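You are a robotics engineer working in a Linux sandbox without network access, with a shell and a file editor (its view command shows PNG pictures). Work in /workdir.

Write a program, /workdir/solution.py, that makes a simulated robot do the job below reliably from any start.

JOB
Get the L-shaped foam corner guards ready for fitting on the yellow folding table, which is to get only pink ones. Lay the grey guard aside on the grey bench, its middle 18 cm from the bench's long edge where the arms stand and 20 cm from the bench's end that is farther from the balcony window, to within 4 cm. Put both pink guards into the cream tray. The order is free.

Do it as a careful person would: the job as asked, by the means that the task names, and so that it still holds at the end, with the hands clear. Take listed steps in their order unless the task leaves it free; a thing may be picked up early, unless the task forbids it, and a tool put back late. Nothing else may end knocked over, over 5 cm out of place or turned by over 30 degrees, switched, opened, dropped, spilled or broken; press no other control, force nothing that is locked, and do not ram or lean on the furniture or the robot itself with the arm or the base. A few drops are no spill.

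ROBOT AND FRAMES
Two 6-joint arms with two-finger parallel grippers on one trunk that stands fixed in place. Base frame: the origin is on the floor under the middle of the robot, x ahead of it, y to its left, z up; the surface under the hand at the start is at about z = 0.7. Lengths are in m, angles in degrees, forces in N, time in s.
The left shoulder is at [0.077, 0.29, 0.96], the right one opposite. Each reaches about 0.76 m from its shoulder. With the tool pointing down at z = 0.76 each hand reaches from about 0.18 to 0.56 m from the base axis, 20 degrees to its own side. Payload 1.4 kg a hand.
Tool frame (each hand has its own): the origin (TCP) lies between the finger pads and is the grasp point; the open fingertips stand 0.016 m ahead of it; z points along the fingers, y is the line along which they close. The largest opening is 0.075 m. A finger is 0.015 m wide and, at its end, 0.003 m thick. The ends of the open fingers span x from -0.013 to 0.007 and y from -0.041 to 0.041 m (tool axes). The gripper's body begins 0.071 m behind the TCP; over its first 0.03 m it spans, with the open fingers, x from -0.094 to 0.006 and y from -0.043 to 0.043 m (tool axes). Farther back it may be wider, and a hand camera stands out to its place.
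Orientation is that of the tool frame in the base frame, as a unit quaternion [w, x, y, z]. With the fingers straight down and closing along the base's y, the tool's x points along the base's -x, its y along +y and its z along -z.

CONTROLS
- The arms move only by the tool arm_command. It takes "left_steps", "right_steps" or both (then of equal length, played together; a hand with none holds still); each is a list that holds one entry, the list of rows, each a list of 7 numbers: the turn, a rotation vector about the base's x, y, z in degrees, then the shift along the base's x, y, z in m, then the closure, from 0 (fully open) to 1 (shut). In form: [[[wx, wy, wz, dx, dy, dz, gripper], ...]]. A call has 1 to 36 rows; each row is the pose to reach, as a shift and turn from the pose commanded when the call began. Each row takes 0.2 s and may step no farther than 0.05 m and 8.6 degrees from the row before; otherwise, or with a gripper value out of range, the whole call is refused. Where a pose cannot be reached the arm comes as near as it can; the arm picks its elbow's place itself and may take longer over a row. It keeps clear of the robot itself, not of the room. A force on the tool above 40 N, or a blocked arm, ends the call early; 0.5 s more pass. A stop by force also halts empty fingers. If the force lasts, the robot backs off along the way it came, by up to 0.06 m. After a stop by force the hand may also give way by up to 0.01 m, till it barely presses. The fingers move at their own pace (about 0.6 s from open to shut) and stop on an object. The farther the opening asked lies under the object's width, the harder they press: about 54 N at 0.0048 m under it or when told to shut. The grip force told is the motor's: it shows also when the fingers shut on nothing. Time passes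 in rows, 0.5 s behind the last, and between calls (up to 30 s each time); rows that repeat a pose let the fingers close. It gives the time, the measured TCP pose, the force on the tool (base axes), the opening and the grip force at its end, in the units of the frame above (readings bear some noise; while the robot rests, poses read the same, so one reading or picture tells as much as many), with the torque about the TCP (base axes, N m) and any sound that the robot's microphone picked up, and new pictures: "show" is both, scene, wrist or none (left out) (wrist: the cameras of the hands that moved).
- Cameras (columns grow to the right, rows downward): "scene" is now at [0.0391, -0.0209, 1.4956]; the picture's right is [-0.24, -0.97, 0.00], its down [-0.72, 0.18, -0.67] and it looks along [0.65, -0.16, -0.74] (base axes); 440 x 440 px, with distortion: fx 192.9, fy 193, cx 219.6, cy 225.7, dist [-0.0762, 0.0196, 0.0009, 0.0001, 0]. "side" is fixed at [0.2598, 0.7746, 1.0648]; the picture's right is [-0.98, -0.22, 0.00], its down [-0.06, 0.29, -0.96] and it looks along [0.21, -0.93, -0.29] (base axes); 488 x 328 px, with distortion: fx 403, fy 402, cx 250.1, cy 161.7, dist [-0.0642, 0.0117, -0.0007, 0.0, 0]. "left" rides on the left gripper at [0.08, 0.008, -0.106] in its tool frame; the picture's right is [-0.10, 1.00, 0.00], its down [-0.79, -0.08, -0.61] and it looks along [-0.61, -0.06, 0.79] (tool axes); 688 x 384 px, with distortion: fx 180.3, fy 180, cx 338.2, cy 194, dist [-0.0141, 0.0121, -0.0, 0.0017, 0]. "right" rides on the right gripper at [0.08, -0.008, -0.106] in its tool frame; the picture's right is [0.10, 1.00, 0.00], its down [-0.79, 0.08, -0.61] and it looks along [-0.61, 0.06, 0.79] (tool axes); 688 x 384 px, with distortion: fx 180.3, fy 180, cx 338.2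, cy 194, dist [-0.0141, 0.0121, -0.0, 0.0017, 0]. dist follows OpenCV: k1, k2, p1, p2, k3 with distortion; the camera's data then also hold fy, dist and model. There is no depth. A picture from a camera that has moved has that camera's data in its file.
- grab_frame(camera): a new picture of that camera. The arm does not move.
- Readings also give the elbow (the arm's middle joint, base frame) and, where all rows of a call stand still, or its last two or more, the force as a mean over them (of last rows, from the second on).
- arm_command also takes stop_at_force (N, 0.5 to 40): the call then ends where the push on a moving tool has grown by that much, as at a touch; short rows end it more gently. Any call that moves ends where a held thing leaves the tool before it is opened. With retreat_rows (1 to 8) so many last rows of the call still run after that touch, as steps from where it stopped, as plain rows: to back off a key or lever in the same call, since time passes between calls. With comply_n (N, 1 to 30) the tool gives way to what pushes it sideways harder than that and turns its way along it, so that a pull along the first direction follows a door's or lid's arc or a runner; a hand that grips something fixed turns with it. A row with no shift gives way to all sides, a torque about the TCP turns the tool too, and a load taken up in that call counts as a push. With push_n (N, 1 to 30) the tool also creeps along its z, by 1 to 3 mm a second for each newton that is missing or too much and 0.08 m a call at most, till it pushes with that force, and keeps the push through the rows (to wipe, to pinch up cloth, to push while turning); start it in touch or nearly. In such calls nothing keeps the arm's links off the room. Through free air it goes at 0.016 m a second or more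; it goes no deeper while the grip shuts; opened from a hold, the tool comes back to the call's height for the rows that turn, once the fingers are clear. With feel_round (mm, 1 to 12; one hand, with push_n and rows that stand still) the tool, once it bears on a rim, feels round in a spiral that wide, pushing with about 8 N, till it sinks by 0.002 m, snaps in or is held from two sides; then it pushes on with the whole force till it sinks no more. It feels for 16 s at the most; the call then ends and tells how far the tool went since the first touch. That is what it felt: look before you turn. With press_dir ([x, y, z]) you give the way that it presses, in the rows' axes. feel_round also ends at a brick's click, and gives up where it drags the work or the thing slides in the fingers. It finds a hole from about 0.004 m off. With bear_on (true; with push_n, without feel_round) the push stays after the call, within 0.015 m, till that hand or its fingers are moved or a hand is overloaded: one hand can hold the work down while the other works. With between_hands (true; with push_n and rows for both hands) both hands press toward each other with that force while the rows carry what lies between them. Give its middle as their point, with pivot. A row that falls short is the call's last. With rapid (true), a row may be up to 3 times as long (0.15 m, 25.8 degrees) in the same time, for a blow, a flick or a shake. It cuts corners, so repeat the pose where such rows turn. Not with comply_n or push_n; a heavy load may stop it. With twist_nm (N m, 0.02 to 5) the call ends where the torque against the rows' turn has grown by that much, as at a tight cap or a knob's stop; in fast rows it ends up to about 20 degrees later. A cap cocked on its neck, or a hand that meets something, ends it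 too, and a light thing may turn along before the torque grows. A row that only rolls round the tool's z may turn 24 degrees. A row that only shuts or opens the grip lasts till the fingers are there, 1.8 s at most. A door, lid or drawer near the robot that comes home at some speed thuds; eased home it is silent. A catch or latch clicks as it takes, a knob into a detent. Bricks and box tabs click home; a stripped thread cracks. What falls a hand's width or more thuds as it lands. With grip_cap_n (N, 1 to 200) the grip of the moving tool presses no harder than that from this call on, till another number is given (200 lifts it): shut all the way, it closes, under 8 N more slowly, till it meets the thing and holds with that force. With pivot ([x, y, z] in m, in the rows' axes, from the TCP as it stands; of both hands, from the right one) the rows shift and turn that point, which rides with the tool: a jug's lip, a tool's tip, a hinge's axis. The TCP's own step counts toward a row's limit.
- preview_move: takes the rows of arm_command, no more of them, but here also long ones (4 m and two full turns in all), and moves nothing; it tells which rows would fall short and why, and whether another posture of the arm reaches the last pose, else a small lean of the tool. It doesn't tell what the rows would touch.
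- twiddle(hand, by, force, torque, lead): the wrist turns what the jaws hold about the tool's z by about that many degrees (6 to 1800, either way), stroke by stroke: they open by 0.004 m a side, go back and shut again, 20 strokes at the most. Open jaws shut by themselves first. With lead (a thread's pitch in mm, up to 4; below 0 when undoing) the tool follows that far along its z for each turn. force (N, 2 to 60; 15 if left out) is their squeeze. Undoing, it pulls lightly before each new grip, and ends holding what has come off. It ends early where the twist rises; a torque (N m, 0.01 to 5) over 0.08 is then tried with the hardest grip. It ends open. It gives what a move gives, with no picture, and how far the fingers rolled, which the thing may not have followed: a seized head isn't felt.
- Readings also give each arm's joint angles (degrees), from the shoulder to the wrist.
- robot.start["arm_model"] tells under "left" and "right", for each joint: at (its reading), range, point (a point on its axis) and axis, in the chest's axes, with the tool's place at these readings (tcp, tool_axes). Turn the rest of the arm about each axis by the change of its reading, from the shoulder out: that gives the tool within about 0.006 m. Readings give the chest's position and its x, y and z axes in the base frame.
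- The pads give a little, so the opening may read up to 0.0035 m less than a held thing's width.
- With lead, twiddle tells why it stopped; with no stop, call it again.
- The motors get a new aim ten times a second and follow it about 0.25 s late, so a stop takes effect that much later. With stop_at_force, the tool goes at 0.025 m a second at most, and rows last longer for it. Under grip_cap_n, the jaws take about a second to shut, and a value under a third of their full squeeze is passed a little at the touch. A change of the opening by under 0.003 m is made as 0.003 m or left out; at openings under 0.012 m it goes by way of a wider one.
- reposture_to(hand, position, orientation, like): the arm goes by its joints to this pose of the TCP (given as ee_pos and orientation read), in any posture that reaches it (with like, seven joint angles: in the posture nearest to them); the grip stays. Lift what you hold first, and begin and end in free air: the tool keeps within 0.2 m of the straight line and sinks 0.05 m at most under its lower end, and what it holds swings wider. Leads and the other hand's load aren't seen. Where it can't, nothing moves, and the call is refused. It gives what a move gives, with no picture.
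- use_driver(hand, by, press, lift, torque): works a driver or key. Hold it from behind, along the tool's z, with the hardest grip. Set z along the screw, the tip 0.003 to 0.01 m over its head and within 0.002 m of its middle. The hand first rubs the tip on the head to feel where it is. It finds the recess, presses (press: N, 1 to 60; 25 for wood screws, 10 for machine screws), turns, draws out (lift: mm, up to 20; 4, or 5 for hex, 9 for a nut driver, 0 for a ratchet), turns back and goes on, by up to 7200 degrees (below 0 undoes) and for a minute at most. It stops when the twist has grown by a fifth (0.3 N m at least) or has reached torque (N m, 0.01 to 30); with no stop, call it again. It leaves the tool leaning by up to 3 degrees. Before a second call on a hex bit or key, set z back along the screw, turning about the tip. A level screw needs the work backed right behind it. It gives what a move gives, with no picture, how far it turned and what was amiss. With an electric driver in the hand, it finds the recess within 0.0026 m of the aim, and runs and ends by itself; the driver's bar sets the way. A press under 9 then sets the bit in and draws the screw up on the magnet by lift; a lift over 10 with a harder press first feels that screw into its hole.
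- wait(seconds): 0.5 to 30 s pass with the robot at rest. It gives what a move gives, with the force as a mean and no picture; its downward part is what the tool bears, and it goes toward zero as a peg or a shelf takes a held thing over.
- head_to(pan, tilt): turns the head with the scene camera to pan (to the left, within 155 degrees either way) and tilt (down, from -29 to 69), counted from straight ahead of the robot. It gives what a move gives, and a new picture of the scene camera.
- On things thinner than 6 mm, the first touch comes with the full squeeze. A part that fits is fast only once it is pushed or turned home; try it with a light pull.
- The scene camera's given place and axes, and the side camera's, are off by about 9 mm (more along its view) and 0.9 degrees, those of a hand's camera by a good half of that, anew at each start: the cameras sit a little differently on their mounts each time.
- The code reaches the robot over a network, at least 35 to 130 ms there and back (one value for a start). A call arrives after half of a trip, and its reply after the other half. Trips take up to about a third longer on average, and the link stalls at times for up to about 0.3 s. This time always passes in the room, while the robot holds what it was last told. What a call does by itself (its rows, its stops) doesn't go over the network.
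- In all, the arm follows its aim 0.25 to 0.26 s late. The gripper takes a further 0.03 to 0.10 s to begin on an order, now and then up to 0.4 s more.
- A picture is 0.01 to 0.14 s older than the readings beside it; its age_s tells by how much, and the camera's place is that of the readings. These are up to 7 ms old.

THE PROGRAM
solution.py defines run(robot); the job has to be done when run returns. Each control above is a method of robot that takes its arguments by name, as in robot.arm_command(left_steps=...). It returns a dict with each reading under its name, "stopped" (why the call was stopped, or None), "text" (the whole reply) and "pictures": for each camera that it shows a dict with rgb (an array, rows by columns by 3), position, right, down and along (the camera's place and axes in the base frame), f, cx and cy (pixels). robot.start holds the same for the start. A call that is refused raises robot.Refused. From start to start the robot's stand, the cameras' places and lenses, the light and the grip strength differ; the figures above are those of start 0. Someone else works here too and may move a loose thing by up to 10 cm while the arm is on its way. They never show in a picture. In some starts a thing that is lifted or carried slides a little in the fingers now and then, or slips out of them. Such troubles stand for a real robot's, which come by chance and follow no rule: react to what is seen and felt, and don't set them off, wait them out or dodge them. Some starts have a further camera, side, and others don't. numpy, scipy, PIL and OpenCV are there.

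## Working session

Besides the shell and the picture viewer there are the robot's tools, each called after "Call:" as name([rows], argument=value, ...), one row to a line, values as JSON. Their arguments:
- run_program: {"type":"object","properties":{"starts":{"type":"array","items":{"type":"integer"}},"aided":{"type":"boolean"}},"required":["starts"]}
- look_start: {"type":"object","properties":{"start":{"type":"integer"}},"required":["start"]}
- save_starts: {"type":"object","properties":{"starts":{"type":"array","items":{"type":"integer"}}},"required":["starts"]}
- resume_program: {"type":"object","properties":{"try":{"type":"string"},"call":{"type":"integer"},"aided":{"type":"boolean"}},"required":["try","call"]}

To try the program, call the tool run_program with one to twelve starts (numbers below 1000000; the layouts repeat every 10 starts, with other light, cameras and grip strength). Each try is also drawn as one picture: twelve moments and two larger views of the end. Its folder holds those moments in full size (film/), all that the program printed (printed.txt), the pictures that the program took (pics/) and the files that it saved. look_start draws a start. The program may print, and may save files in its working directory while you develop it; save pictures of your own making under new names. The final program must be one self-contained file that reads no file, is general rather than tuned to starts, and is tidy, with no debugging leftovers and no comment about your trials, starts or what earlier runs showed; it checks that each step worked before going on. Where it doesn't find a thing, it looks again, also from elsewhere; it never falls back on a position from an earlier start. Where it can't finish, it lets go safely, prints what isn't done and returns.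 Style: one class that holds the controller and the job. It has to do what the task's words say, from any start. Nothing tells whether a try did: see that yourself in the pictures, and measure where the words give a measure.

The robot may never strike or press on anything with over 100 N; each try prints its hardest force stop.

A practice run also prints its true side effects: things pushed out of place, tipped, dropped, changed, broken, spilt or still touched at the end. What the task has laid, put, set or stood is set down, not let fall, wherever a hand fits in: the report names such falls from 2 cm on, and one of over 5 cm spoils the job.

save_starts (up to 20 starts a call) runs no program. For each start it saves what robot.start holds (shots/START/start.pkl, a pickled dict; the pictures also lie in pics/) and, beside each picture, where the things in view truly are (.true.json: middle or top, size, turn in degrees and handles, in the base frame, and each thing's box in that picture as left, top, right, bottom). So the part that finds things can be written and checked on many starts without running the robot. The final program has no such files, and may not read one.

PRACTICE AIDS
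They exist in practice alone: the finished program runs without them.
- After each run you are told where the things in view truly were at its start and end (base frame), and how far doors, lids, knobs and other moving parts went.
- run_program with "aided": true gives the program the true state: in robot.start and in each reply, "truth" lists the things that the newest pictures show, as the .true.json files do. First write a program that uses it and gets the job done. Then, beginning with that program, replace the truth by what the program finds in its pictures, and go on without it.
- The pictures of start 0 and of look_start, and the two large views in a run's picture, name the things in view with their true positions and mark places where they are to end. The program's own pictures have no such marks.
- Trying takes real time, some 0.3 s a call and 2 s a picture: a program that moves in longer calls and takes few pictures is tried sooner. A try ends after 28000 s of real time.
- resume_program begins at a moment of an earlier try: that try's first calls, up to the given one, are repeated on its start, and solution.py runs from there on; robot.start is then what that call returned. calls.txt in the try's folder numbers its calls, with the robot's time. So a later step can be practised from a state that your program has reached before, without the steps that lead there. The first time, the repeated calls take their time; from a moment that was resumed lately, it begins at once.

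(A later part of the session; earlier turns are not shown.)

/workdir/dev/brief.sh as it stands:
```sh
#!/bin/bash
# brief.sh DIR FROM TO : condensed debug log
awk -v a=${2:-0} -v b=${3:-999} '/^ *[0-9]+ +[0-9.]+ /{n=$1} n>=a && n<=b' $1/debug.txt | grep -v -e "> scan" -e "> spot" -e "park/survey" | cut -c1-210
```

Call:
run_program(starts=[674232,685343,696454,707565,718676,729787,731898,742909,753020,764131,775242,786353])

```text
start 674232: the program ran to its end; ended at 173 s after 66 calls; force stops 0; side effects: none; picture: runs/072_start674232/film.png
truly, at the start (base frame, m): spare corner guard middle [0.512, -0.13, 0.719], turned -90.0 degrees; grey bench top [0.465, 0.055, 0.7], turned -90.0 degrees; corner guard middle [0.492, 0.07, 0.717], turned -90.0 degrees; guard tray middle [0.49, -0.13, 0.717], turned -90.0 degrees; corner guard middle [0.512, 0.23, 0.717], turned -90.0 degrees
truly, at the end (base frame, m): spare corner guard middle [0.501, -0.354, 0.717], turned -85.0 degrees; grey bench top [0.465, 0.055, 0.7], turned -90.0 degrees; corner guard middle [0.463, -0.079, 0.719], turned -138.0 degrees; guard tray middle [0.491, -0.13, 0.717], turned -90.0 degrees; corner guard middle [0.516, -0.155, 0.719], turned -87.0 degrees
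truly, parts that move: spray bottle trigger turns from 0 (shut) to 20 (open) degrees: -0 at the start, -0 to -0 on the way, -0 at the end; inner table legs turns from 0 (shut) to 60 (open) degrees: -0 at the start, -0 to -0 on the way, -0 at the end
Done: the grey guard lies aside and both pink guards are in the tray.

start 685343: the program ran to its end; ended at 135 s after 52 calls; force stops 0; side effects: none; picture: runs/072_start685343/film.png
truly, at the start (base frame, m): spare corner guard middle [0.512, -0.08, 0.719], turned -90.0 degrees; grey bench top [0.465, 0.105, 0.7], turned -90.0 degrees; corner guard middle [0.492, 0.12, 0.717], turned -90.0 degrees; guard tray middle [0.49, -0.08, 0.717], turned -90.0 degrees; corner guard middle [0.512, 0.28, 0.717], turned -90.0 degrees
truly, at the end (base frame, m): spare corner guard middle [0.498, -0.296, 0.717], turned -88.0 degrees; grey bench top [0.465, 0.105, 0.7], turned -90.0 degrees; corner guard middle [0.453, -0.042, 0.719], turned -42.0 degrees; guard tray middle [0.49, -0.08, 0.717], turned -90.0 degrees; corner guard middle [0.462, -0.122, 0.719], turned -150.0 degrees
Done: the grey guard lies aside and both pink guards are in the tray.

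start 696454: the program ran to its end; ended at 177 s after 67 calls; force stops 0; side effects: none; picture: runs/072_start696454/film.png
truly, at the start (base frame, m): spare corner guard middle [0.562, -0.08, 0.719], turned -90.0 degrees; grey bench top [0.515, 0.105, 0.7], turned -90.0 degrees; corner guard middle [0.542, 0.12, 0.717], turned -90.0 degrees; guard tray middle [0.54, -0.08, 0.717], turned -90.0 degrees; corner guard middle [0.562, 0.28, 0.717], turned -90.0 degrees
truly, at the end (base frame, m): spare corner guard middle [0.554, -0.296, 0.717], turned -87.0 degrees; grey bench top [0.515, 0.105, 0.7], turned -90.0 degrees; corner guard middle [0.498, -0.041, 0.719], turned -132.0 degrees; guard tray middle [0.54, -0.08, 0.717], turned -90.0 degrees; corner guard middle [0.57, -0.101, 0.719], turned -88.0 degrees
Done: the grey guard lies aside and both pink guards are in the tray.

start 707565: the program ran to its end; ended at 170 s after 66 calls; force stops 0; side effects: none; picture: runs/072_start707565/film.png
truly, at the start (base frame, m): spare corner guard middle [0.512, -0.13, 0.719], turned -90.0 degrees; grey bench top [0.465, 0.055, 0.7], turned -90.0 degrees; corner guard middle [0.492, 0.07, 0.717], turned -90.0 degrees; guard tray middle [0.49, -0.13, 0.717], turned -90.0 degrees; corner guard middle [0.512, 0.23, 0.717], turned -90.0 degrees
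truly, at the end (base frame, m): spare corner guard middle [0.5, -0.339, 0.717], turned -84.0 degrees; grey bench top [0.465, 0.055, 0.7], turned -90.0 degrees; corner guard middle [0.459, -0.076, 0.719], turned -140.0 degrees; guard tray middle [0.49, -0.13, 0.717], turned -90.0 degrees; corner guard middle [0.513, -0.152, 0.719], turned -89.0 degrees
Done: the grey guard lies aside and both pink guards are in the tray.

start 718676: the program ran to its end; ended at 168 s after 66 calls; force stops 0; side effects: none; picture: runs/072_start718676/film.png
truly, at the start (base frame, m): spare corner guard middle [0.512, -0.08, 0.719], turned -90.0 degrees; grey bench top [0.465, 0.105, 0.7], turned -90.0 degrees; corner guard middle [0.492, 0.12, 0.717], turned -90.0 degrees; guard tray middle [0.49, -0.08, 0.717], turned -90.0 degrees; corner guard middle [0.512, 0.28, 0.717], turned -90.0 degrees
truly, at the end (base frame, m): spare corner guard middle [0.498, -0.295, 0.717], turned -85.0 degrees; grey bench top [0.465, 0.105, 0.7], turned -90.0 degrees; corner guard middle [0.452, -0.034, 0.719], turned -46.0 degrees; guard tray middle [0.49, -0.08, 0.717], turned -90.0 degrees; corner guard middle [0.516, -0.111, 0.719], turned -105.0 degrees
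truly, parts that move: inner table legs turns from 0 (shut) to 60 (open) degrees: -0 at the start, -0 to -0 on the way, -0 at the end
Done: the grey guard lies aside and both pink guards are in the tray.

start 729787: the program ran to its end; ended at 330 s after 122 calls; force stops 0; side effects: guard tray was pushed out of place; picture: runs/072_start729787/film.png
truly, at the start (base frame, m): spare corner guard middle [0.562, -0.08, 0.719], turned -90.0 degrees; grey bench top [0.515, 0.105, 0.7], turned -90.0 degrees; corner guard middle [0.542, 0.12, 0.717], turned -90.0 degrees; guard tray middle [0.54, -0.08, 0.717], turned -90.0 degrees; corner guard middle [0.562, 0.28, 0.717], turned -90.0 degrees
truly, at the end (base frame, m): spare corner guard middle [0.543, -0.3, 0.717], turned -91.0 degrees; grey bench top [0.515, 0.105, 0.7], turned -90.0 degrees; corner guard middle [0.491, 0.048, 0.719], turned -46.0 degrees; guard tray middle [0.521, -0.003, 0.717], turned -90.0 degrees; corner guard middle [0.487, -0.037, 0.719], turned -139.0 degrees
Done: the grey guard lies aside and both pink guards are in the tray.

start 731898: the program ran to its end; ended at 169 s after 66 calls; force stops 0; side effects: none; picture: runs/072_start731898/film.png
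truly, at the start (base frame, m): spare corner guard middle [0.512, -0.13, 0.719], turned -90.0 degrees; grey bench top [0.465, 0.055, 0.7], turned -90.0 degrees; corner guard middle [0.492, 0.07, 0.717], turned -90.0 degrees; guard tray middle [0.49, -0.13, 0.717], turned -90.0 degrees; corner guard middle [0.512, 0.23, 0.717], turned -90.0 degrees
truly, at the end (base frame, m): spare corner guard middle [0.503, -0.35, 0.717], turned -86.0 degrees; grey bench top [0.465, 0.055, 0.7], turned -90.0 degrees; corner guard middle [0.447, -0.089, 0.719], turned -129.0 degrees; guard tray middle [0.49, -0.13, 0.717], turned -90.0 degrees; corner guard middle [0.512, -0.149, 0.719], turned -91.0 degrees
truly, parts that move: inner table legs turns from 0 (shut) to 60 (open) degrees: -0 at the start, -0 to -0 on the way, -0 at the end
Done: the grey guard lies aside and both pink guards are in the tray.

start 742909: the program ran to its end; ended at 168 s after 66 calls; force stops 0; side effects: none; picture: runs/072_start742909/film.png
truly, at the start (base frame, m): spare corner guard middle [0.512, -0.13, 0.719], turned -90.0 degrees; grey bench top [0.465, 0.055, 0.7], turned -90.0 degrees; corner guard middle [0.492, 0.07, 0.717], turned -90.0 degrees; guard tray middle [0.49, -0.13, 0.717], turned -90.0 degrees; corner guard middle [0.512, 0.23, 0.717], turned -90.0 degrees
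truly, at the end (base frame, m): spare corner guard middle [0.499, -0.34, 0.717], turned -83.0 degrees; grey bench top [0.465, 0.055, 0.7], turned -90.0 degrees; corner guard middle [0.464, -0.083, 0.719], turned -138.0 degrees; guard tray middle [0.49, -0.13, 0.717], turned -90.0 degrees; corner guard middle [0.515, -0.159, 0.719], turned -88.0 degrees
Done: the grey guard lies aside and both pink guards are in the tray.

start 753020: the program ran to its end; ended at 167 s after 66 calls; force stops 0; side effects: none; picture: runs/072_start753020/film.png
truly, at the start (base frame, m): spare corner guard middle [0.512, -0.08, 0.719], turned -90.0 degrees; grey bench top [0.465, 0.105, 0.7], turned -90.0 degrees; corner guard middle [0.492, 0.12, 0.717], turned -90.0 degrees; guard tray middle [0.49, -0.08, 0.717], turned -90.0 degrees; corner guard middle [0.512, 0.28, 0.717], turned -90.0 degrees
truly, at the end (base frame, m): spare corner guard middle [0.498, -0.308, 0.717], turned -95.0 degrees; grey bench top [0.465, 0.105, 0.7], turned -90.0 degrees; corner guard middle [0.452, -0.038, 0.719], turned -45.0 degrees; guard tray middle [0.49, -0.08, 0.717], turned -90.0 degrees; corner guard middle [0.522, -0.102, 0.719], turned -91.0 degrees
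truly, parts that move: spray bottle trigger turns from 0 (shut) to 20 (open) degrees: -0 at the start, -0 to -0 on the way, -0 at the end; inner table legs turns from 0 (shut) to 60 (open) degrees: -0 at the start, -0 to -0 on the way, -0 at the end
Done: the grey guard lies aside and both pink guards are in the tray.

start 764131: the program ran to its end; ended at 169 s after 64 calls; force stops 0; side effects: none; picture: runs/072_start764131/film.png
truly, at the start (base frame, m): spare corner guard middle [0.562, -0.08, 0.719], turned -90.0 degrees; grey bench top [0.515, 0.105, 0.7], turned -90.0 degrees; corner guard middle [0.542, 0.12, 0.717], turned -90.0 degrees; guard tray middle [0.54, -0.08, 0.717], turned -90.0 degrees; corner guard middle [0.562, 0.28, 0.717], turned -90.0 degrees
truly, at the end (base frame, m): spare corner guard middle [0.55, -0.295, 0.717], turned -89.0 degrees; grey bench top [0.515, 0.105, 0.7], turned -90.0 degrees; corner guard middle [0.494, -0.04, 0.719], turned -131.0 degrees; guard tray middle [0.54, -0.08, 0.717], turned -90.0 degrees; corner guard middle [0.567, -0.101, 0.719], turned -90.0 degrees
Done: the grey guard lies aside and both pink guards are in the tray.

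start 775242: the program ran to its end; ended at 168 s after 64 calls; force stops 0; side effects: none; picture: runs/072_start775242/film.png
truly, at the start (base frame, m): spare corner guard middle [0.512, -0.13, 0.719], turned -90.0 degrees; grey bench top [0.465, 0.055, 0.7], turned -90.0 degrees; corner guard middle [0.492, 0.07, 0.717], turned -90.0 degrees; guard tray middle [0.49, -0.13, 0.717], turned -90.0 degrees; corner guard middle [0.512, 0.23, 0.717], turned -90.0 degrees
truly, at the end (base frame, m): spare corner guard middle [0.492, -0.355, 0.717], turned -91.0 degrees; grey bench top [0.465, 0.055, 0.7], turned -90.0 degrees; corner guard middle [0.447, -0.09, 0.719], turned -128.0 degrees; guard tray middle [0.49, -0.13, 0.717], turned -90.0 degrees; corner guard middle [0.515, -0.155, 0.719], turned -88.0 degrees
Done: the grey guard lies aside and both pink guards are in the tray.

start 786353: the program ran to its end; ended at 227 s after 86 calls; force stops 0; side effects: none; picture: runs/072_start786353/film.png
truly, at the start (base frame, m): spare corner guard middle [0.512, -0.08, 0.719], turned -90.0 degrees; grey bench top [0.465, 0.105, 0.7], turned -90.0 degrees; corner guard middle [0.492, 0.12, 0.717], turned -90.0 degrees; guard tray middle [0.49, -0.08, 0.717], turned -90.0 degrees; corner guard middle [0.512, 0.28, 0.717], turned -90.0 degrees
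truly, at the end (base frame, m): spare corner guard middle [0.502, -0.3, 0.717], turned -85.0 degrees; grey bench top [0.465, 0.105, 0.7], turned -90.0 degrees; corner guard middle [0.451, -0.039, 0.719], turned -45.0 degrees; guard tray middle [0.49, -0.08, 0.717], turned -90.0 degrees; corner guard middle [0.462, -0.116, 0.719], turned -149.0 degrees
truly, parts that move: inner table legs turns from 0 (shut) to 60 (open) degrees: -0 at the start, -0 to -0 on the way, -0 at the end
Done: the grey guard lies aside and both pink guards are in the tray.
```

View /workdir/runs/072_start729787/film.png

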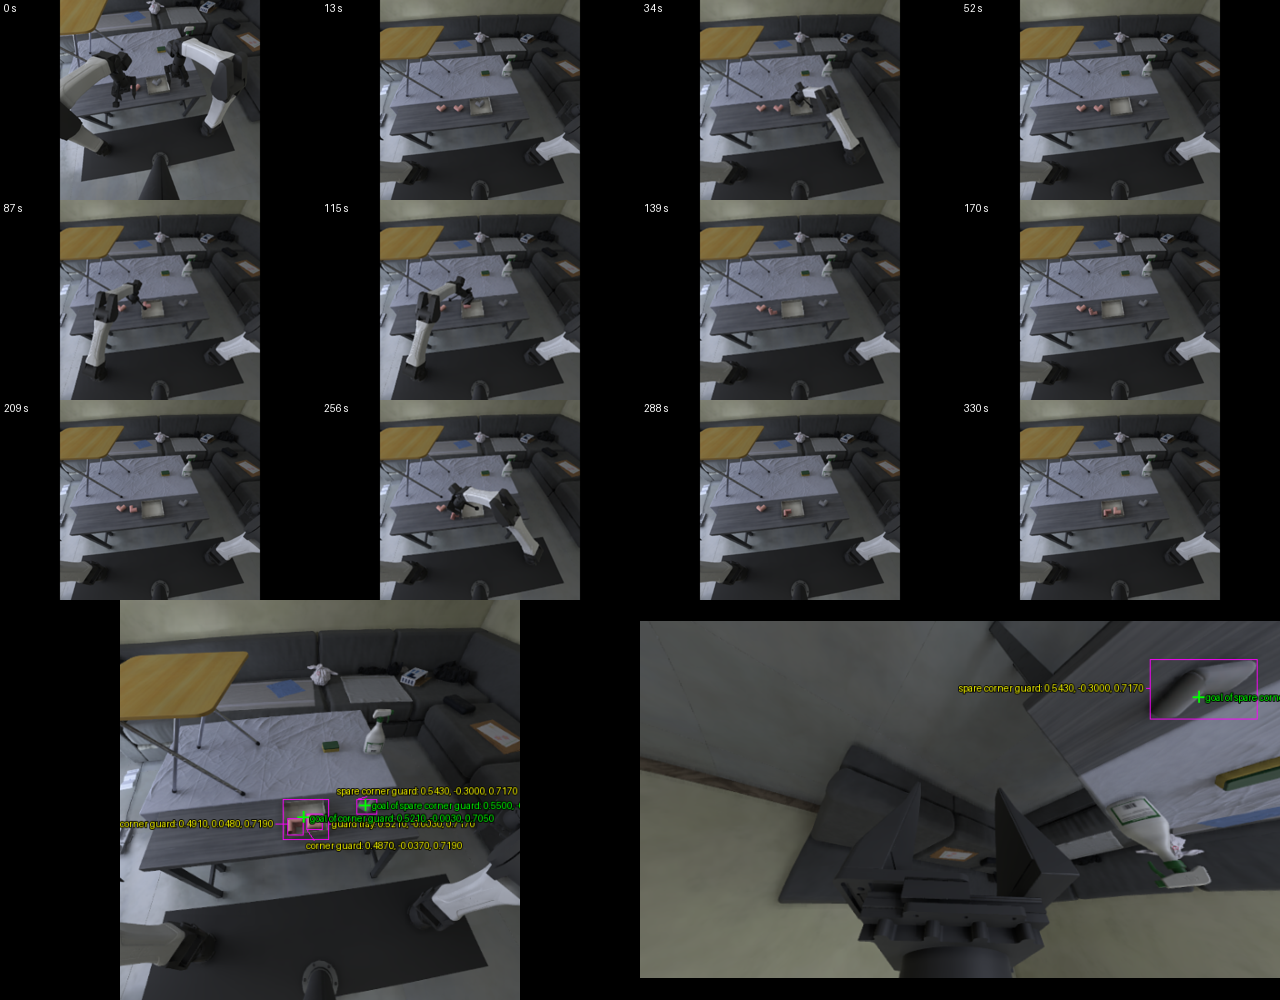

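```bash
cd /workdir; ls runs/072_start729787/pics | grep png | tr '\n' ' '; echo; awk '{printf "%s:%s(%s) ", $1, substr($4,1,1), $2}' runs/072_start729787/calls.txt; cat dev/crop.py
```

```text
000_left.png 000_right.png 000_scene.png 000_side.png 001_scene.png 002_scene.png 006_scene.png 007_right.png 010_right.png 011_right.png 028_scene.png 029_left.png 032_left.png 033_left.png 040_left.png 048_scene.png 051_left.png 052_left.png 071_scene.png 074_left.png 075_left.png 084_scene.png 087_left.png 088_left.png 091_left.png 103_scene.png 106_left.png 107_left.png 116_scene.png 119_right.png 120_right.png 125_right.png 134_scene.png 136_left.png 137_left.png 143_left.png 151_scene.png 
1:h(2.3) 2:h(5.4) 3:a(8.2) 4:a(10.8) 5:h(12.8) 6:a(20.5) 7:a(23.1) 8:a(24.3) 9:a(26.7) 10:a(29.0) 11:a(30.0) 12:a(33.9) 13:a(35.8) 14:a(39.0) 15:a(40.1) 16:a(41.3) 17:a(43.1) 18:a(44.5) 19:a(46.5) 20:a(50.7) 21:h(51.7) 22:a(63.0) 23:a(66.0) 24:a(67.1) 25:a(69.6) 26:a(72.1) 27:a(73.0) 28:a(77.0) 29:a(79.5) 30:a(81.5) 31:a(86.8) 32:a(88.3) 33:a(89.3) 34:a(91.2) 35:a(94.7) 36:h(95.8) 37:a(108.3) 38:a(109.5) 39:a(111.6) 40:a(113.7) 41:a(114.7) 42:a(115.8) 43:a(117.0) 44:a(118.0) 45:a(119.0) 46:a(120.3) 47:a(124.3) 48:a(126.2) 49:a(129.4) 50:a(130.9) 51:a(131.9) 52:a(133.9) 53:a(138.9) 54:h(139.9) 55:a(149.9) 56:a(151.1) 57:a(153.6) 58:a(155.6) 59:a(156.6) 60:a(160.8) 61:a(162.5) 62:a(163.9) 63:a(165.7) 64:a(168.8) 65:h(169.9) 66:a(179.1) 67:a(180.3) 68:a(182.6) 69:a(191.3) 70:a(192.5) 71:a(193.7) 72:a(195.6) 73:a(196.8) 74:a(197.8) 75:a(199.1) 76:a(200.3) 77:a(201.5) 78:a(202.5) 79:a(204.7) 80:a(208.1) 81:h(209.1) 82:a(220.4) 83:a(221.7) 84:a(224.1) 85:a(226.2) 86:a(230.1) 87:a(232.3) 88:a(233.7) 89:a(234.7) 90:a(236.6) 91:a(241.8) 92:h(242.9) 93:a(255.9) 94:a(257.1) 95:a(259.5) 96:a(261.3) 97:a(262.2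) 98:a(266.4) 99:a(268.7) 100:a(270.5) 101:a(274.2) 102:a(276.3) 103:a(277.7) 104:a(279.3) 105:a(281.2) 106:a(286.6) 107:h(287.7) 108:a(296.4) 109:a(297.6) 110:a(300.0) 111:a(302.2) 112:a(303.2) 113:a(307.4) 114:a(310.2) 115:a(312.6) 116:a(316.4) 117:a(318.0) 118:a(319.4) 119:a(320.9) 120:a(323.0) 121:a(328.4) 122:h(329.5) import pickle,sys,numpy as np,cv2
from PIL import Image
tiles=[]
for spec in sys.argv[1:]:
    run,calls=spec.split(':')
    log=pickle.load(open(f'runs/{run}/log.pkl','rb'))
    for c in map(int,calls.split(',')):
        tag,r,_=log[c]
        for name,p in r['pictures'].items():
            rgb=p['rgb']
            if name=='scene': im=cv2.resize(rgb[150:290,130:330],(480,336),interpolation=cv2.INTER_CUBIC)
            else: im=cv2.resize(rgb[70:294,178:498],(480,336),interpolation=cv2.INTER_CUBIC)
            im=np.uint8(np.clip(im*1.4,0,255))
            cv2.putText(im,f'{run} {c}',(5,18),0,0.55,(255,255,0),1)
            tiles.append(im)
while len(tiles)%3: tiles.append(np.zeros_like(tiles[0]))
Image.fromarray(np.vstack([np.hstack(tiles[i:i+3]) for i in range(0,len(tiles),3)])).save('/tmp/a.png')
```

```bash
cd /workdir; cat dev/core.py dev/wrap.py > solution.py; python - <<'E'
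from PIL import Image, ImageDraw
d='runs/072_start729787/'
fs=['pics/028_scene.png','pics/033_left.png','pics/040_left.png','film/04_87s.png','pics/048_scene.png','pics/071_scene.png']
import os
print(os.listdir(d+'film'))
W=Image.new('RGB',(1440,700))
for i,f in enumerate(fs):
    im=Image.open(d+f).convert('RGB'); w,h=im.size
    c=im.crop((int(w*.25),int(h*.42),int(w*.65),int(h*.70))) if w==h else im.crop((120,20,600,370))
    c=c.resize((480,350),Image.LANCZOS).point(lambda v:min(255,int(v*1.5)))
    ImageDraw.Draw(c).text((4,4),f,fill='yellow'); W.paste(c,(480*(i%3),350*(i//3)))
W.save('/tmp/a.png')
E
```

```text
['05_115s.png', '04_87s.png', '06_139s.png', '07_170s.png', '10_288s.png', '01_13s.png', '09_256s.png', '08_209s.png', '00_0s.png', '03_52s.png', '02_34s.png', '11_330s.png']
```

View /tmp/a.png

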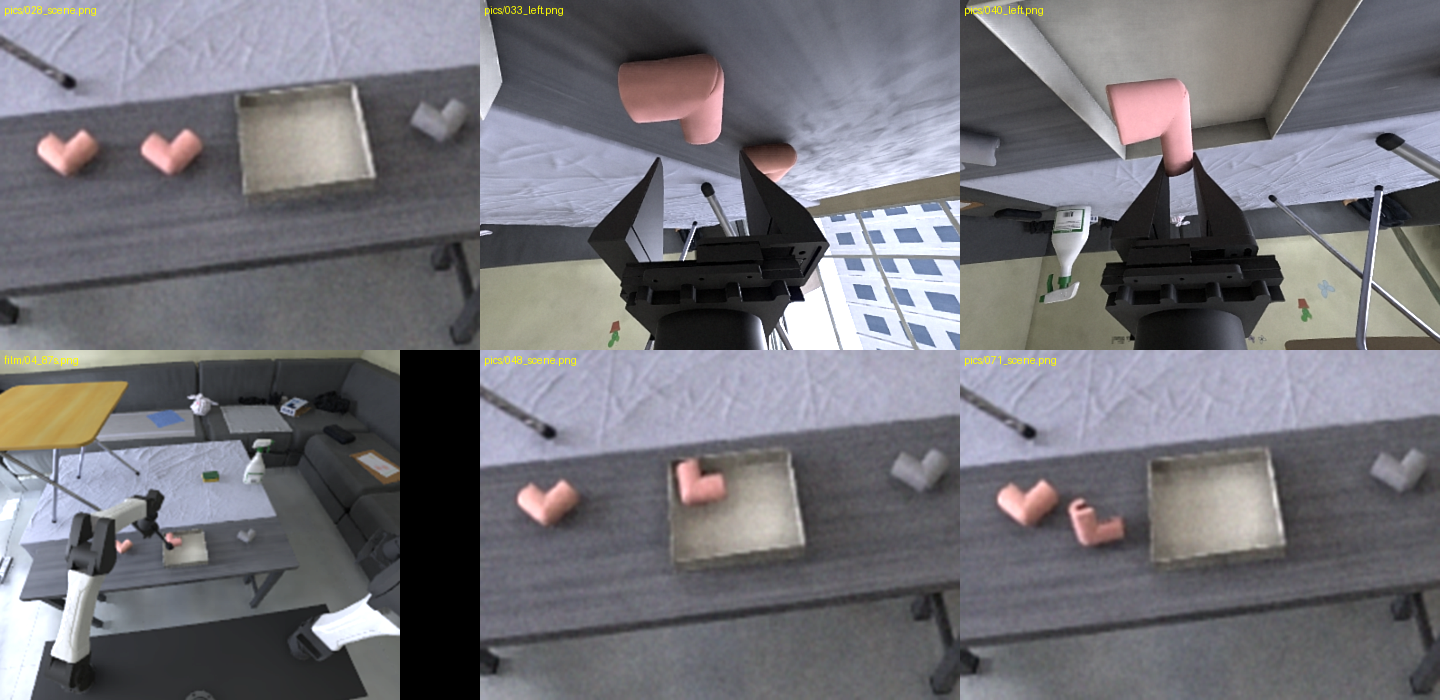

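Call:
run_program(starts=[729787], aided=true)

```text
start 729787: the program ran to its end; ended at 161 s after 66 calls; force stops 0; side effects: none; picture: runs/073_start729787/film.png
truly, at the start (base frame, m): spare corner guard middle [0.562, -0.08, 0.719], turned -90.0 degrees; grey bench top [0.515, 0.105, 0.7], turned -90.0 degrees; corner guard middle [0.542, 0.12, 0.717], turned -90.0 degrees; guard tray middle [0.54, -0.08, 0.717], turned -90.0 degrees; corner guard middle [0.562, 0.28, 0.717], turned -90.0 degrees
truly, at the end (base frame, m): spare corner guard middle [0.544, -0.299, 0.717], turned -92.0 degrees; grey bench top [0.515, 0.105, 0.7], turned -90.0 degrees; corner guard middle [0.498, -0.042, 0.719], turned -121.0 degrees; guard tray middle [0.538, -0.08, 0.717], turned -90.0 degrees; corner guard middle [0.557, -0.114, 0.719], turned -56.0 degrees
Done: the grey guard lies aside and both pink guards are in the tray.
```

```bash
cd /workdir; cat > dev/peek.py <<'E'
import pickle
def run(robot):
    s = robot.start
    print({k: v for k, v in s.items() if k.split("_")[-1] in ("pos", "opening", "force", "orientation") or k == "stopped"})
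    pickle.dump(dict(s), open("start.pkl", "wb"))
    r = robot.grab_frame(camera="scene")
    for t in r.get("truth", []):
        if "guard" in t["name"]: print({k: t[k] for k in t if k in ("name", "centre", "yaw", "tilt")})
E
cp dev/peek.py solution.py; dev/brief.sh runs/073_start729787 21 36 | cut -c1-200
```

```text
 21   49.1 head_to {'pan': -8, 'tilt': 55}
      truth spare corner guard [0.544, -0.299, 0.717] -2.0 90
      truth corner guard [0.542, 0.12, 0.717] 0.0 90
      truth guard tray [0.539, -0.081, 0.717] 0.0 0
      truth corner guard [0.562, 0.28, 0.717] 0.0 90
      > survey bench [0.5159 0.1058 -0.7] tray [0.5384 -0.0798 -0.9] grey [0.5426 -0.2990 1.5] pinks ([0.5456 0.1216 -0.6], [0.5678 0.2818 1.1]) offset [1. 2. 0.]
      > next_move (pink, [0.5456 0.1216 -0.6], (left, 1, 0, 30), [0.4990 -0.0392 314.1])
 22   57.0 calibrate/transfer    left   [0.4633 0.1024 0.9022] [-4.8, 2.9, 0.0] 0.0659 0.0 
      > calibrate [ 7.4 -1.5 -6.8]
 23   59.7 hover/transfer        left   [0.5076 0.1583 0.8476] [-4.1, 2.4, 0.3] 0.0659 0.0 
 24   60.9 hover/transfer        left   [0.534  0.1518 0.8068] [-5.3, 1.8, 1.3] 0.0659 0.0 
      > sight_guard guess [0.5456 0.1216 -0.6] -> ([0.5510 0.1230 4.9], -0.003)
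 25   63.1 close_in/transfer     left   [0.5622 0.1459 0.7625] [-2.7, 1.4, -0.1] 0.0659 0.1 
      > sight_guard guess [0.5510 0.1230 4.9] -> ([0.5489 0.1204 5.5], -0.002)
 26   65.0 pick/transfer         left   [0.5575 0.1474 0.7262] [-2.4, 0.9, 1.4] 0.0659 0.0 
 27   68.8 set_gap/pick          left   [0.559  0.1475 0.7249] [4.9, -2.5, 0.3] 0.0273 6.8 
      > pick True aim [0.557  0.1465 0.7235]
 28   71.3 carry/transfer        left   [0.5488 0.1022 0.7796] [-0.4, 0.5, -2.2] 0.0238 5.4 
 29   73.3 carry/transfer        left   [ 0.5273 -0.0294  0.792 ] [-1.1, 1.3, 0.9] 0.0208 10.1 
      > sight_tray guess [0.5416 -0.0810 -0.9] -> [0.5411 -0.0804 4.2]
 30   76.1 set_down/transfer     left   [ 0.5246 -0.0319  0.7699] [-4.6, 6.0, 1.0] 0.0189 6.0 
 31   77.7 set_down/transfer     left   [ 0.5266 -0.0346  0.7297] [-0.6, 1.0, 1.7] 0.0189 6.8 
 32   79.3 set_down/transfer     left   [ 0.5314 -0.0362  0.7279] [-2.4, 2.8, 1.6] 0.0213 4.8 
 33   80.7 set_gap/let_go        left   [ 0.5291 -0.0343  0.7255] [0.1, 0.5, 3.7] 0.0462 0.0 
      > transfer slipped False
```

Call:
resume_program(try="072_start729787", call=29, aided=true)

```text
start 729787: the program ran to its end; ended at 80 s after 1 calls; force stops 0; side effects: guard is still touched; picture: runs/074_start729787/film.png
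truly, at the start (base frame, m): spare corner guard middle [0.562, -0.08, 0.719], turned -90.0 degrees; grey bench top [0.515, 0.105, 0.7], turned -90.0 degrees; corner guard middle [0.542, 0.12, 0.717], turned -90.0 degrees; guard tray middle [0.54, -0.08, 0.717], turned -90.0 degrees; corner guard middle [0.562, 0.28, 0.717], turned -90.0 degrees
truly, at the end (base frame, m): spare corner guard middle [0.543, -0.3, 0.717], turned -91.0 degrees; grey bench top [0.515, 0.105, 0.7], turned -90.0 degrees; corner guard middle [0.529, 0.082, 0.777], turned -100.0 degrees; guard tray middle [0.54, -0.08, 0.717], turned -90.0 degrees; corner guard middle [0.562, 0.28, 0.717], turned -90.0 degrees
{'stopped': None, 'left_ee_pos': [0.5471, 0.1062, 0.7758], 'left_orientation': [0.238, -0.313, 0.915, 0.091], 'left_force': [1.5, -0.7, -1.4], 'left_opening': 0.024, 'left_grip_force': 5.1, 'right_ee_pos': [0.2211, -0.5497, 0.9508], 'right_orientation': [0.12, 0.454, 0.881, -0.061], 'right_force': [0.0, 2.5, -1.2], 'right_opening': 0.0659, 'right_grip_force': 0.0}
{'name': 'spare corner guard', 'centre': [0.543, -0.3, 0.717], 'yaw': -91.0, 'tilt': 90}
{'name': 'corner guard', 'centre': [0.529, 0.082, 0.777], 'yaw': -100.0, 'tilt': 93}
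{'name': 'guard tray', 'centre': [0.54, -0.08, 0.717], 'yaw': -90.0, 'tilt': 0}
{'name': 'corner guard', 'centre': [0.562, 0.28, 0.717], 'yaw': -90.0, 'tilt': 90}
```

Call:
resume_program(try="072_start729787", call=30, aided=true)

```text
start 729787: the program ran to its end; ended at 82 s after 1 calls; force stops 0; side effects: guard is still touched; picture: runs/075_start729787/film.png
truly, at the start (base frame, m): spare corner guard middle [0.562, -0.08, 0.719], turned -90.0 degrees; grey bench top [0.515, 0.105, 0.7], turned -90.0 degrees; corner guard middle [0.542, 0.12, 0.717], turned -90.0 degrees; guard tray middle [0.54, -0.08, 0.717], turned -90.0 degrees; corner guard middle [0.562, 0.28, 0.717], turned -90.0 degrees
truly, at the end (base frame, m): spare corner guard middle [0.543, -0.3, 0.717], turned -91.0 degrees; grey bench top [0.515, 0.105, 0.7], turned -90.0 degrees; corner guard middle [0.501, -0.038, 0.791], turned -138.0 degrees; guard tray middle [0.54, -0.08, 0.717], turned -90.0 degrees; corner guard middle [0.562, 0.28, 0.717], turned -90.0 degrees
{'stopped': None, 'left_ee_pos': [0.5288, -0.0289, 0.7901], 'left_orientation': [0.261, -0.001, 0.965, -0.002], 'left_force': [-5.1, 4.6, 1.2], 'left_opening': 0.024, 'left_grip_force': 5.1, 'right_ee_pos': [0.2211, -0.5497, 0.9508], 'right_orientation': [0.12, 0.454, 0.881, -0.061], 'right_force': [0.1, 2.5, -1.2], 'right_opening': 0.0659, 'right_grip_force': 0.0}
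{'name': 'spare corner guard', 'centre': [0.543, -0.3, 0.717], 'yaw': -91.0, 'tilt': 90}
{'name': 'corner guard', 'centre': [0.501, -0.038, 0.791], 'yaw': -138.0, 'tilt': 94}
{'name': 'guard tray', 'centre': [0.54, -0.08, 0.717], 'yaw': -90.0, 'tilt': 0}
{'name': 'corner guard', 'centre': [0.562, 0.28, 0.717], 'yaw': -90.0, 'tilt': 90}
```

Call:
resume_program(try="072_start729787", call=31, aided=true)

```text
start 729787: the program ran to its end; ended at 87 s after 1 calls; force stops 0; side effects: guard is still touched; picture: runs/076_start729787/film.png
truly, at the start (base frame, m): spare corner guard middle [0.562, -0.08, 0.719], turned -90.0 degrees; grey bench top [0.515, 0.105, 0.7], turned -90.0 degrees; corner guard middle [0.542, 0.12, 0.717], turned -90.0 degrees; guard tray middle [0.54, -0.08, 0.717], turned -90.0 degrees; corner guard middle [0.562, 0.28, 0.717], turned -90.0 degrees
truly, at the end (base frame, m): spare corner guard middle [0.543, -0.3, 0.717], turned -91.0 degrees; grey bench top [0.515, 0.105, 0.7], turned -90.0 degrees; corner guard middle [0.54, 0.118, 0.781], turned -88.0 degrees; guard tray middle [0.54, -0.08, 0.717], turned -90.0 degrees; corner guard middle [0.562, 0.28, 0.717], turned -90.0 degrees
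{'stopped': None, 'left_ee_pos': [0.5542, 0.1461, 0.7794], 'left_orientation': [0.231, -0.408, 0.876, 0.112], 'left_force': [-1.2, 0.8, -0.2], 'left_opening': 0.024, 'left_grip_force': 5.1, 'right_ee_pos': [0.2211, -0.5498, 0.9509], 'right_orientation': [0.12, 0.454, 0.881, -0.061], 'right_force': [0.1, 2.4, -1.1], 'right_opening': 0.0659, 'right_grip_force': 0.0}
{'name': 'spare corner guard', 'centre': [0.543, -0.3, 0.717], 'yaw': -91.0, 'tilt': 90}
{'name': 'corner guard', 'centre': [0.54, 0.118, 0.781], 'yaw': -88.0, 'tilt': 93}
{'name': 'guard tray', 'centre': [0.54, -0.08, 0.717], 'yaw': -90.0, 'tilt': 0}
{'name': 'corner guard', 'centre': [0.562, 0.28, 0.717], 'yaw': -90.0, 'tilt': 90}
```

```bash
cd /workdir; ls runs/075_start729787/pics runs/076_start729787/pics runs/076_start729787/film; python - <<'E'
from PIL import Image, ImageDraw
import pickle,numpy as np
a=Image.open('runs/072_start729787/pics/040_left.png').convert('RGB')
s=pickle.load(open('runs/075_start729787/start.pkl','rb'))
print(s['pictures'].keys())
b=Image.fromarray(s['pictures']['left']['rgb'])
c=Image.open('runs/072_start729787/film/04_87s.png').convert('RGB')
import glob
d=Image.open(sorted(glob.glob('runs/076_start729787/film/*.png'))[-1]).convert('RGB')
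print(c.size,d.size)
W=Image.new('RGB',(1376,384+440))
W.paste(a,(0,0));W.paste(b,(688,0))
for i,im in enumerate((c,d)):
    w,h=im.size
    W.paste(im.crop((int(w*.2),int(h*.4),int(w*.75),int(h*.75))).resize((688,438),Image.LANCZOS),(688*i,384))
W.point(lambda v:min(255,int(v*1.4))).save('/tmp/a.png')
E
```

```text
runs/075_start729787/pics:
043_left.json
043_left.png
044_scene.json
044_scene.png

runs/076_start729787/film:
00_77s.png
01_77s.png
02_87s.png
03_87s.png
04_87s.png
05_87s.png
06_87s.png
07_87s.png
08_87s.png
09_87s.png
10_87s.png
11_87s.png

runs/076_start729787/pics:
046_scene.json
046_scene.png
dict_keys(['left'])
(640, 400) (640, 400)
```

View /tmp/a.png

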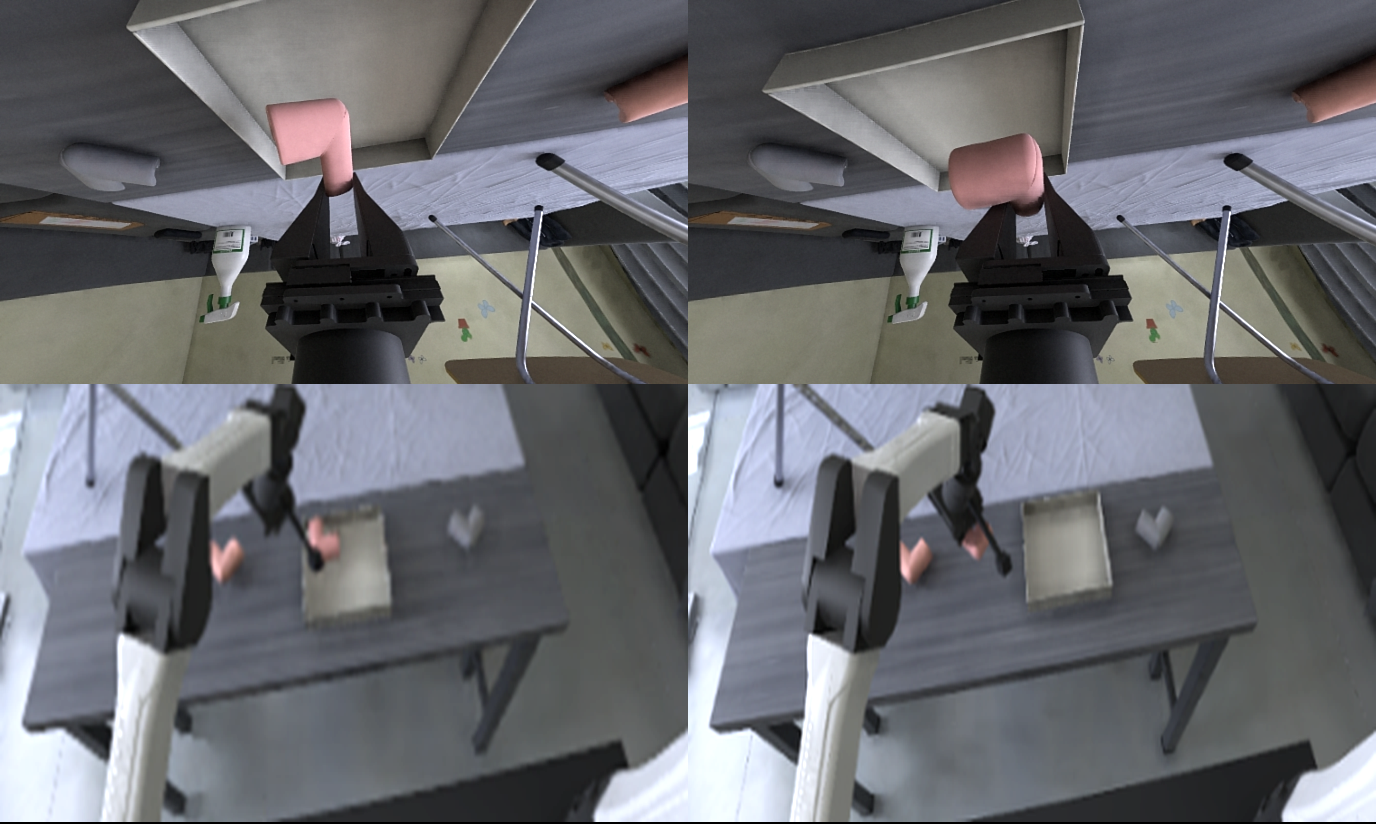

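```bash
cd /workdir; python - <<'E'
import glob,pickle,numpy as np,os
for f in sorted(glob.glob('runs/*/log.pkl')):
    try: L=pickle.load(open(f,'rb'))
    except Exception as e: continue
    prev=None
    for i,(tag,r,_) in enumerate(L):
        for t in r.get('truth',[]) or []:
            if t['name']=='guard tray' and 'centre' in t:
                c=np.array(t['centre'])
                if prev is not None and np.linalg.norm(c-prev[1])>0.008: print(f.split('/')[1],prev[0],i,tag,prev[1],c,t.get('yaw'),t.get('tilt'))
                prev=(i,c)
E
```

```text
Traceback (most recent call last):
  File "<stdin>", line 6, in <module>
ValueError: not enough values to unpack (expected 3, got 2)
```

```bash
cd /workdir; cat > dev/traymoves.py <<'E'
import glob,pickle,numpy as np,os
for f in sorted(glob.glob('runs/*/log.pkl')):
    try: L=pickle.load(open(f,'rb'))
    except Exception as e: continue
    prev=None
    for i,e in enumerate(L):
        tag,r=e[0],e[1]
        if not isinstance(r,dict): continue
        for t in r.get('truth',[]) or []:
            if t['name']=='guard tray' and 'centre' in t:
                c=np.array(t['centre'])
                if prev is not None and np.linalg.norm(c-prev[1])>0.008: print(f.split('/')[1],prev[0],i,tag,prev[1],c,t.get('yaw'),t.get('tilt'))
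                prev=(i,c)
E
python dev/traymoves.py
```

```text
006_start10 38 39 open [ 0.49  -0.08   0.717] [ 0.499 -0.079  0.717] -89.0 0
006_start12 25 26 open [ 0.49  -0.13   0.717] [ 0.499 -0.13   0.717] -90.0 0
006_start8 9 10 over [ 0.49  -0.13   0.717] [ 0.489 -0.151  0.717] -91.0 0
009_start2 59 60 lower/transfer [ 0.492 -0.124  0.717] [ 0.482 -0.122  0.717] -89.0 0
009_start6 53 54 set_gap/let_go [ 0.492 -0.082  0.717] [ 0.501 -0.082  0.717] -91.0 0
010_start16 29 30 set_gap/let_go [ 0.49  -0.08   0.717] [ 0.501 -0.081  0.717] -90.0 0
011_start4 84 85 set_gap/pick [ 0.541 -0.08   0.717] [ 0.542 -0.09   0.718] -88.0 0
011_start4 85 86 carry/_carry [ 0.542 -0.09   0.718] [ 0.543 -0.091  0.76 ] -86.0 5
011_start4 86 87 carry/_carry [ 0.543 -0.091  0.76 ] [ 0.523 -0.143  0.763] -89.0 6
011_start4 87 88 carry/_carry [ 0.523 -0.143  0.763] [ 0.544 -0.089  0.775] -86.0 7
011_start4 88 89 lower/transfer [ 0.544 -0.089  0.775] [ 0.546 -0.088  0.755] -86.0 6
011_start4 89 90 lower/transfer [ 0.546 -0.088  0.755] [ 0.548 -0.087  0.722] -88.0 2
013_start5 37 38 set_gap/pick [ 0.484 -0.131  0.717] [ 0.475 -0.065  0.717] -131.0 0
013_start5 38 39 set_gap/let_go [ 0.475 -0.065  0.717] [ 0.453 -0.048  0.717] -130.0 0
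013_start5 76 77 set_gap/pick [ 0.462 -0.043  0.717] [ 0.476 -0.027  0.717] -131.0 0
013_start5 77 78 carry/lay_flat [ 0.476 -0.027  0.717] [ 0.467 -0.021  0.767] -131.0 3
013_start5 78 79 carry/lay_flat [ 0.467 -0.021  0.767] [0.426 0.069 0.771] -109.0 4
013_start5 79 80 set_down/lay_flat [0.426 0.069 0.771] [0.433 0.067 0.75 ] -109.0 4
013_start5 80 81 set_down/lay_flat [0.433 0.067 0.75 ] [0.443 0.065 0.718] -109.0 0
013_start5 100 101 set_gap/pick [0.443 0.065 0.717] [0.439 0.084 0.717] -116.0 0
013_start5 101 102 carry/lay_flat [0.439 0.084 0.717] [0.431 0.088 0.772] -116.0 3
013_start5 102 103 carry/lay_flat [0.431 0.088 0.772] [0.429 0.206 0.776] -108.0 3
013_start5 103 104 set_down/lay_flat [0.429 0.206 0.776] [0.438 0.207 0.757] -108.0 2
013_start5 104 105 set_down/lay_flat [0.438 0.207 0.757] [0.445 0.205 0.743] -110.0 13
013_start5 135 136 set_gap/pick [0.444 0.198 0.739] [0.438 0.185 0.738] -100.0 14
014_start5 8 9 park/survey [ 0.494 -0.126  0.717] [ 0.481 -0.126  0.717] -89.0 0
014_start5 17 18 park/survey [ 0.487 -0.122  0.717] [ 0.466 -0.127  0.717] -90.0 0
014_start5 23 24 pick/pull_clear [ 0.466 -0.127  0.717] [ 0.458 -0.127  0.717] -90.0 0
014_start5 24 25 pick/pull_clear [ 0.458 -0.127  0.717] [ 0.442 -0.127  0.717] -90.0 0
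014_start5 25 26 set_gap/pick [ 0.442 -0.127  0.717] [ 0.434 -0.2    0.723] -46.0 4
016_start5 83 84 set_gap/pick [ 0.457 -0.047  0.717] [ 0.449 -0.06   0.717] -130.0 0
016_start5 84 85 set_gap/let_go [ 0.449 -0.06   0.717] [ 0.464 -0.044  0.717] -127.0 0
017_start5 39 40 set_gap/pick [0.444 0.066 0.717] [0.447 0.082 0.717] -110.0 0
039_start200 32 33 carry/transfer [ 0.49  -0.08   0.717] [ 0.509 -0.025  0.717] -91.0 0
039_start204 16 17 set_down/transfer [ 0.54  -0.08   0.717] [ 0.536 -0.04   0.717] -86.0 0
040_start200 29 30 set_gap/let_go [ 0.49  -0.078  0.717] [ 0.489 -0.055  0.717] -91.0 0
040_start200 30 31 park/survey [ 0.489 -0.055  0.717] [ 0.486 -0.047  0.717] -92.0 0
041_start145 72 73 <genexpr>/pull_clear [ 0.488 -0.128  0.717] [ 0.499 -0.127  0.717] -91.0 0
042_start205 92 93 set_gap/let_go [ 0.483 -0.13   0.717] [ 0.494 -0.129  0.717] -90.0 0
```

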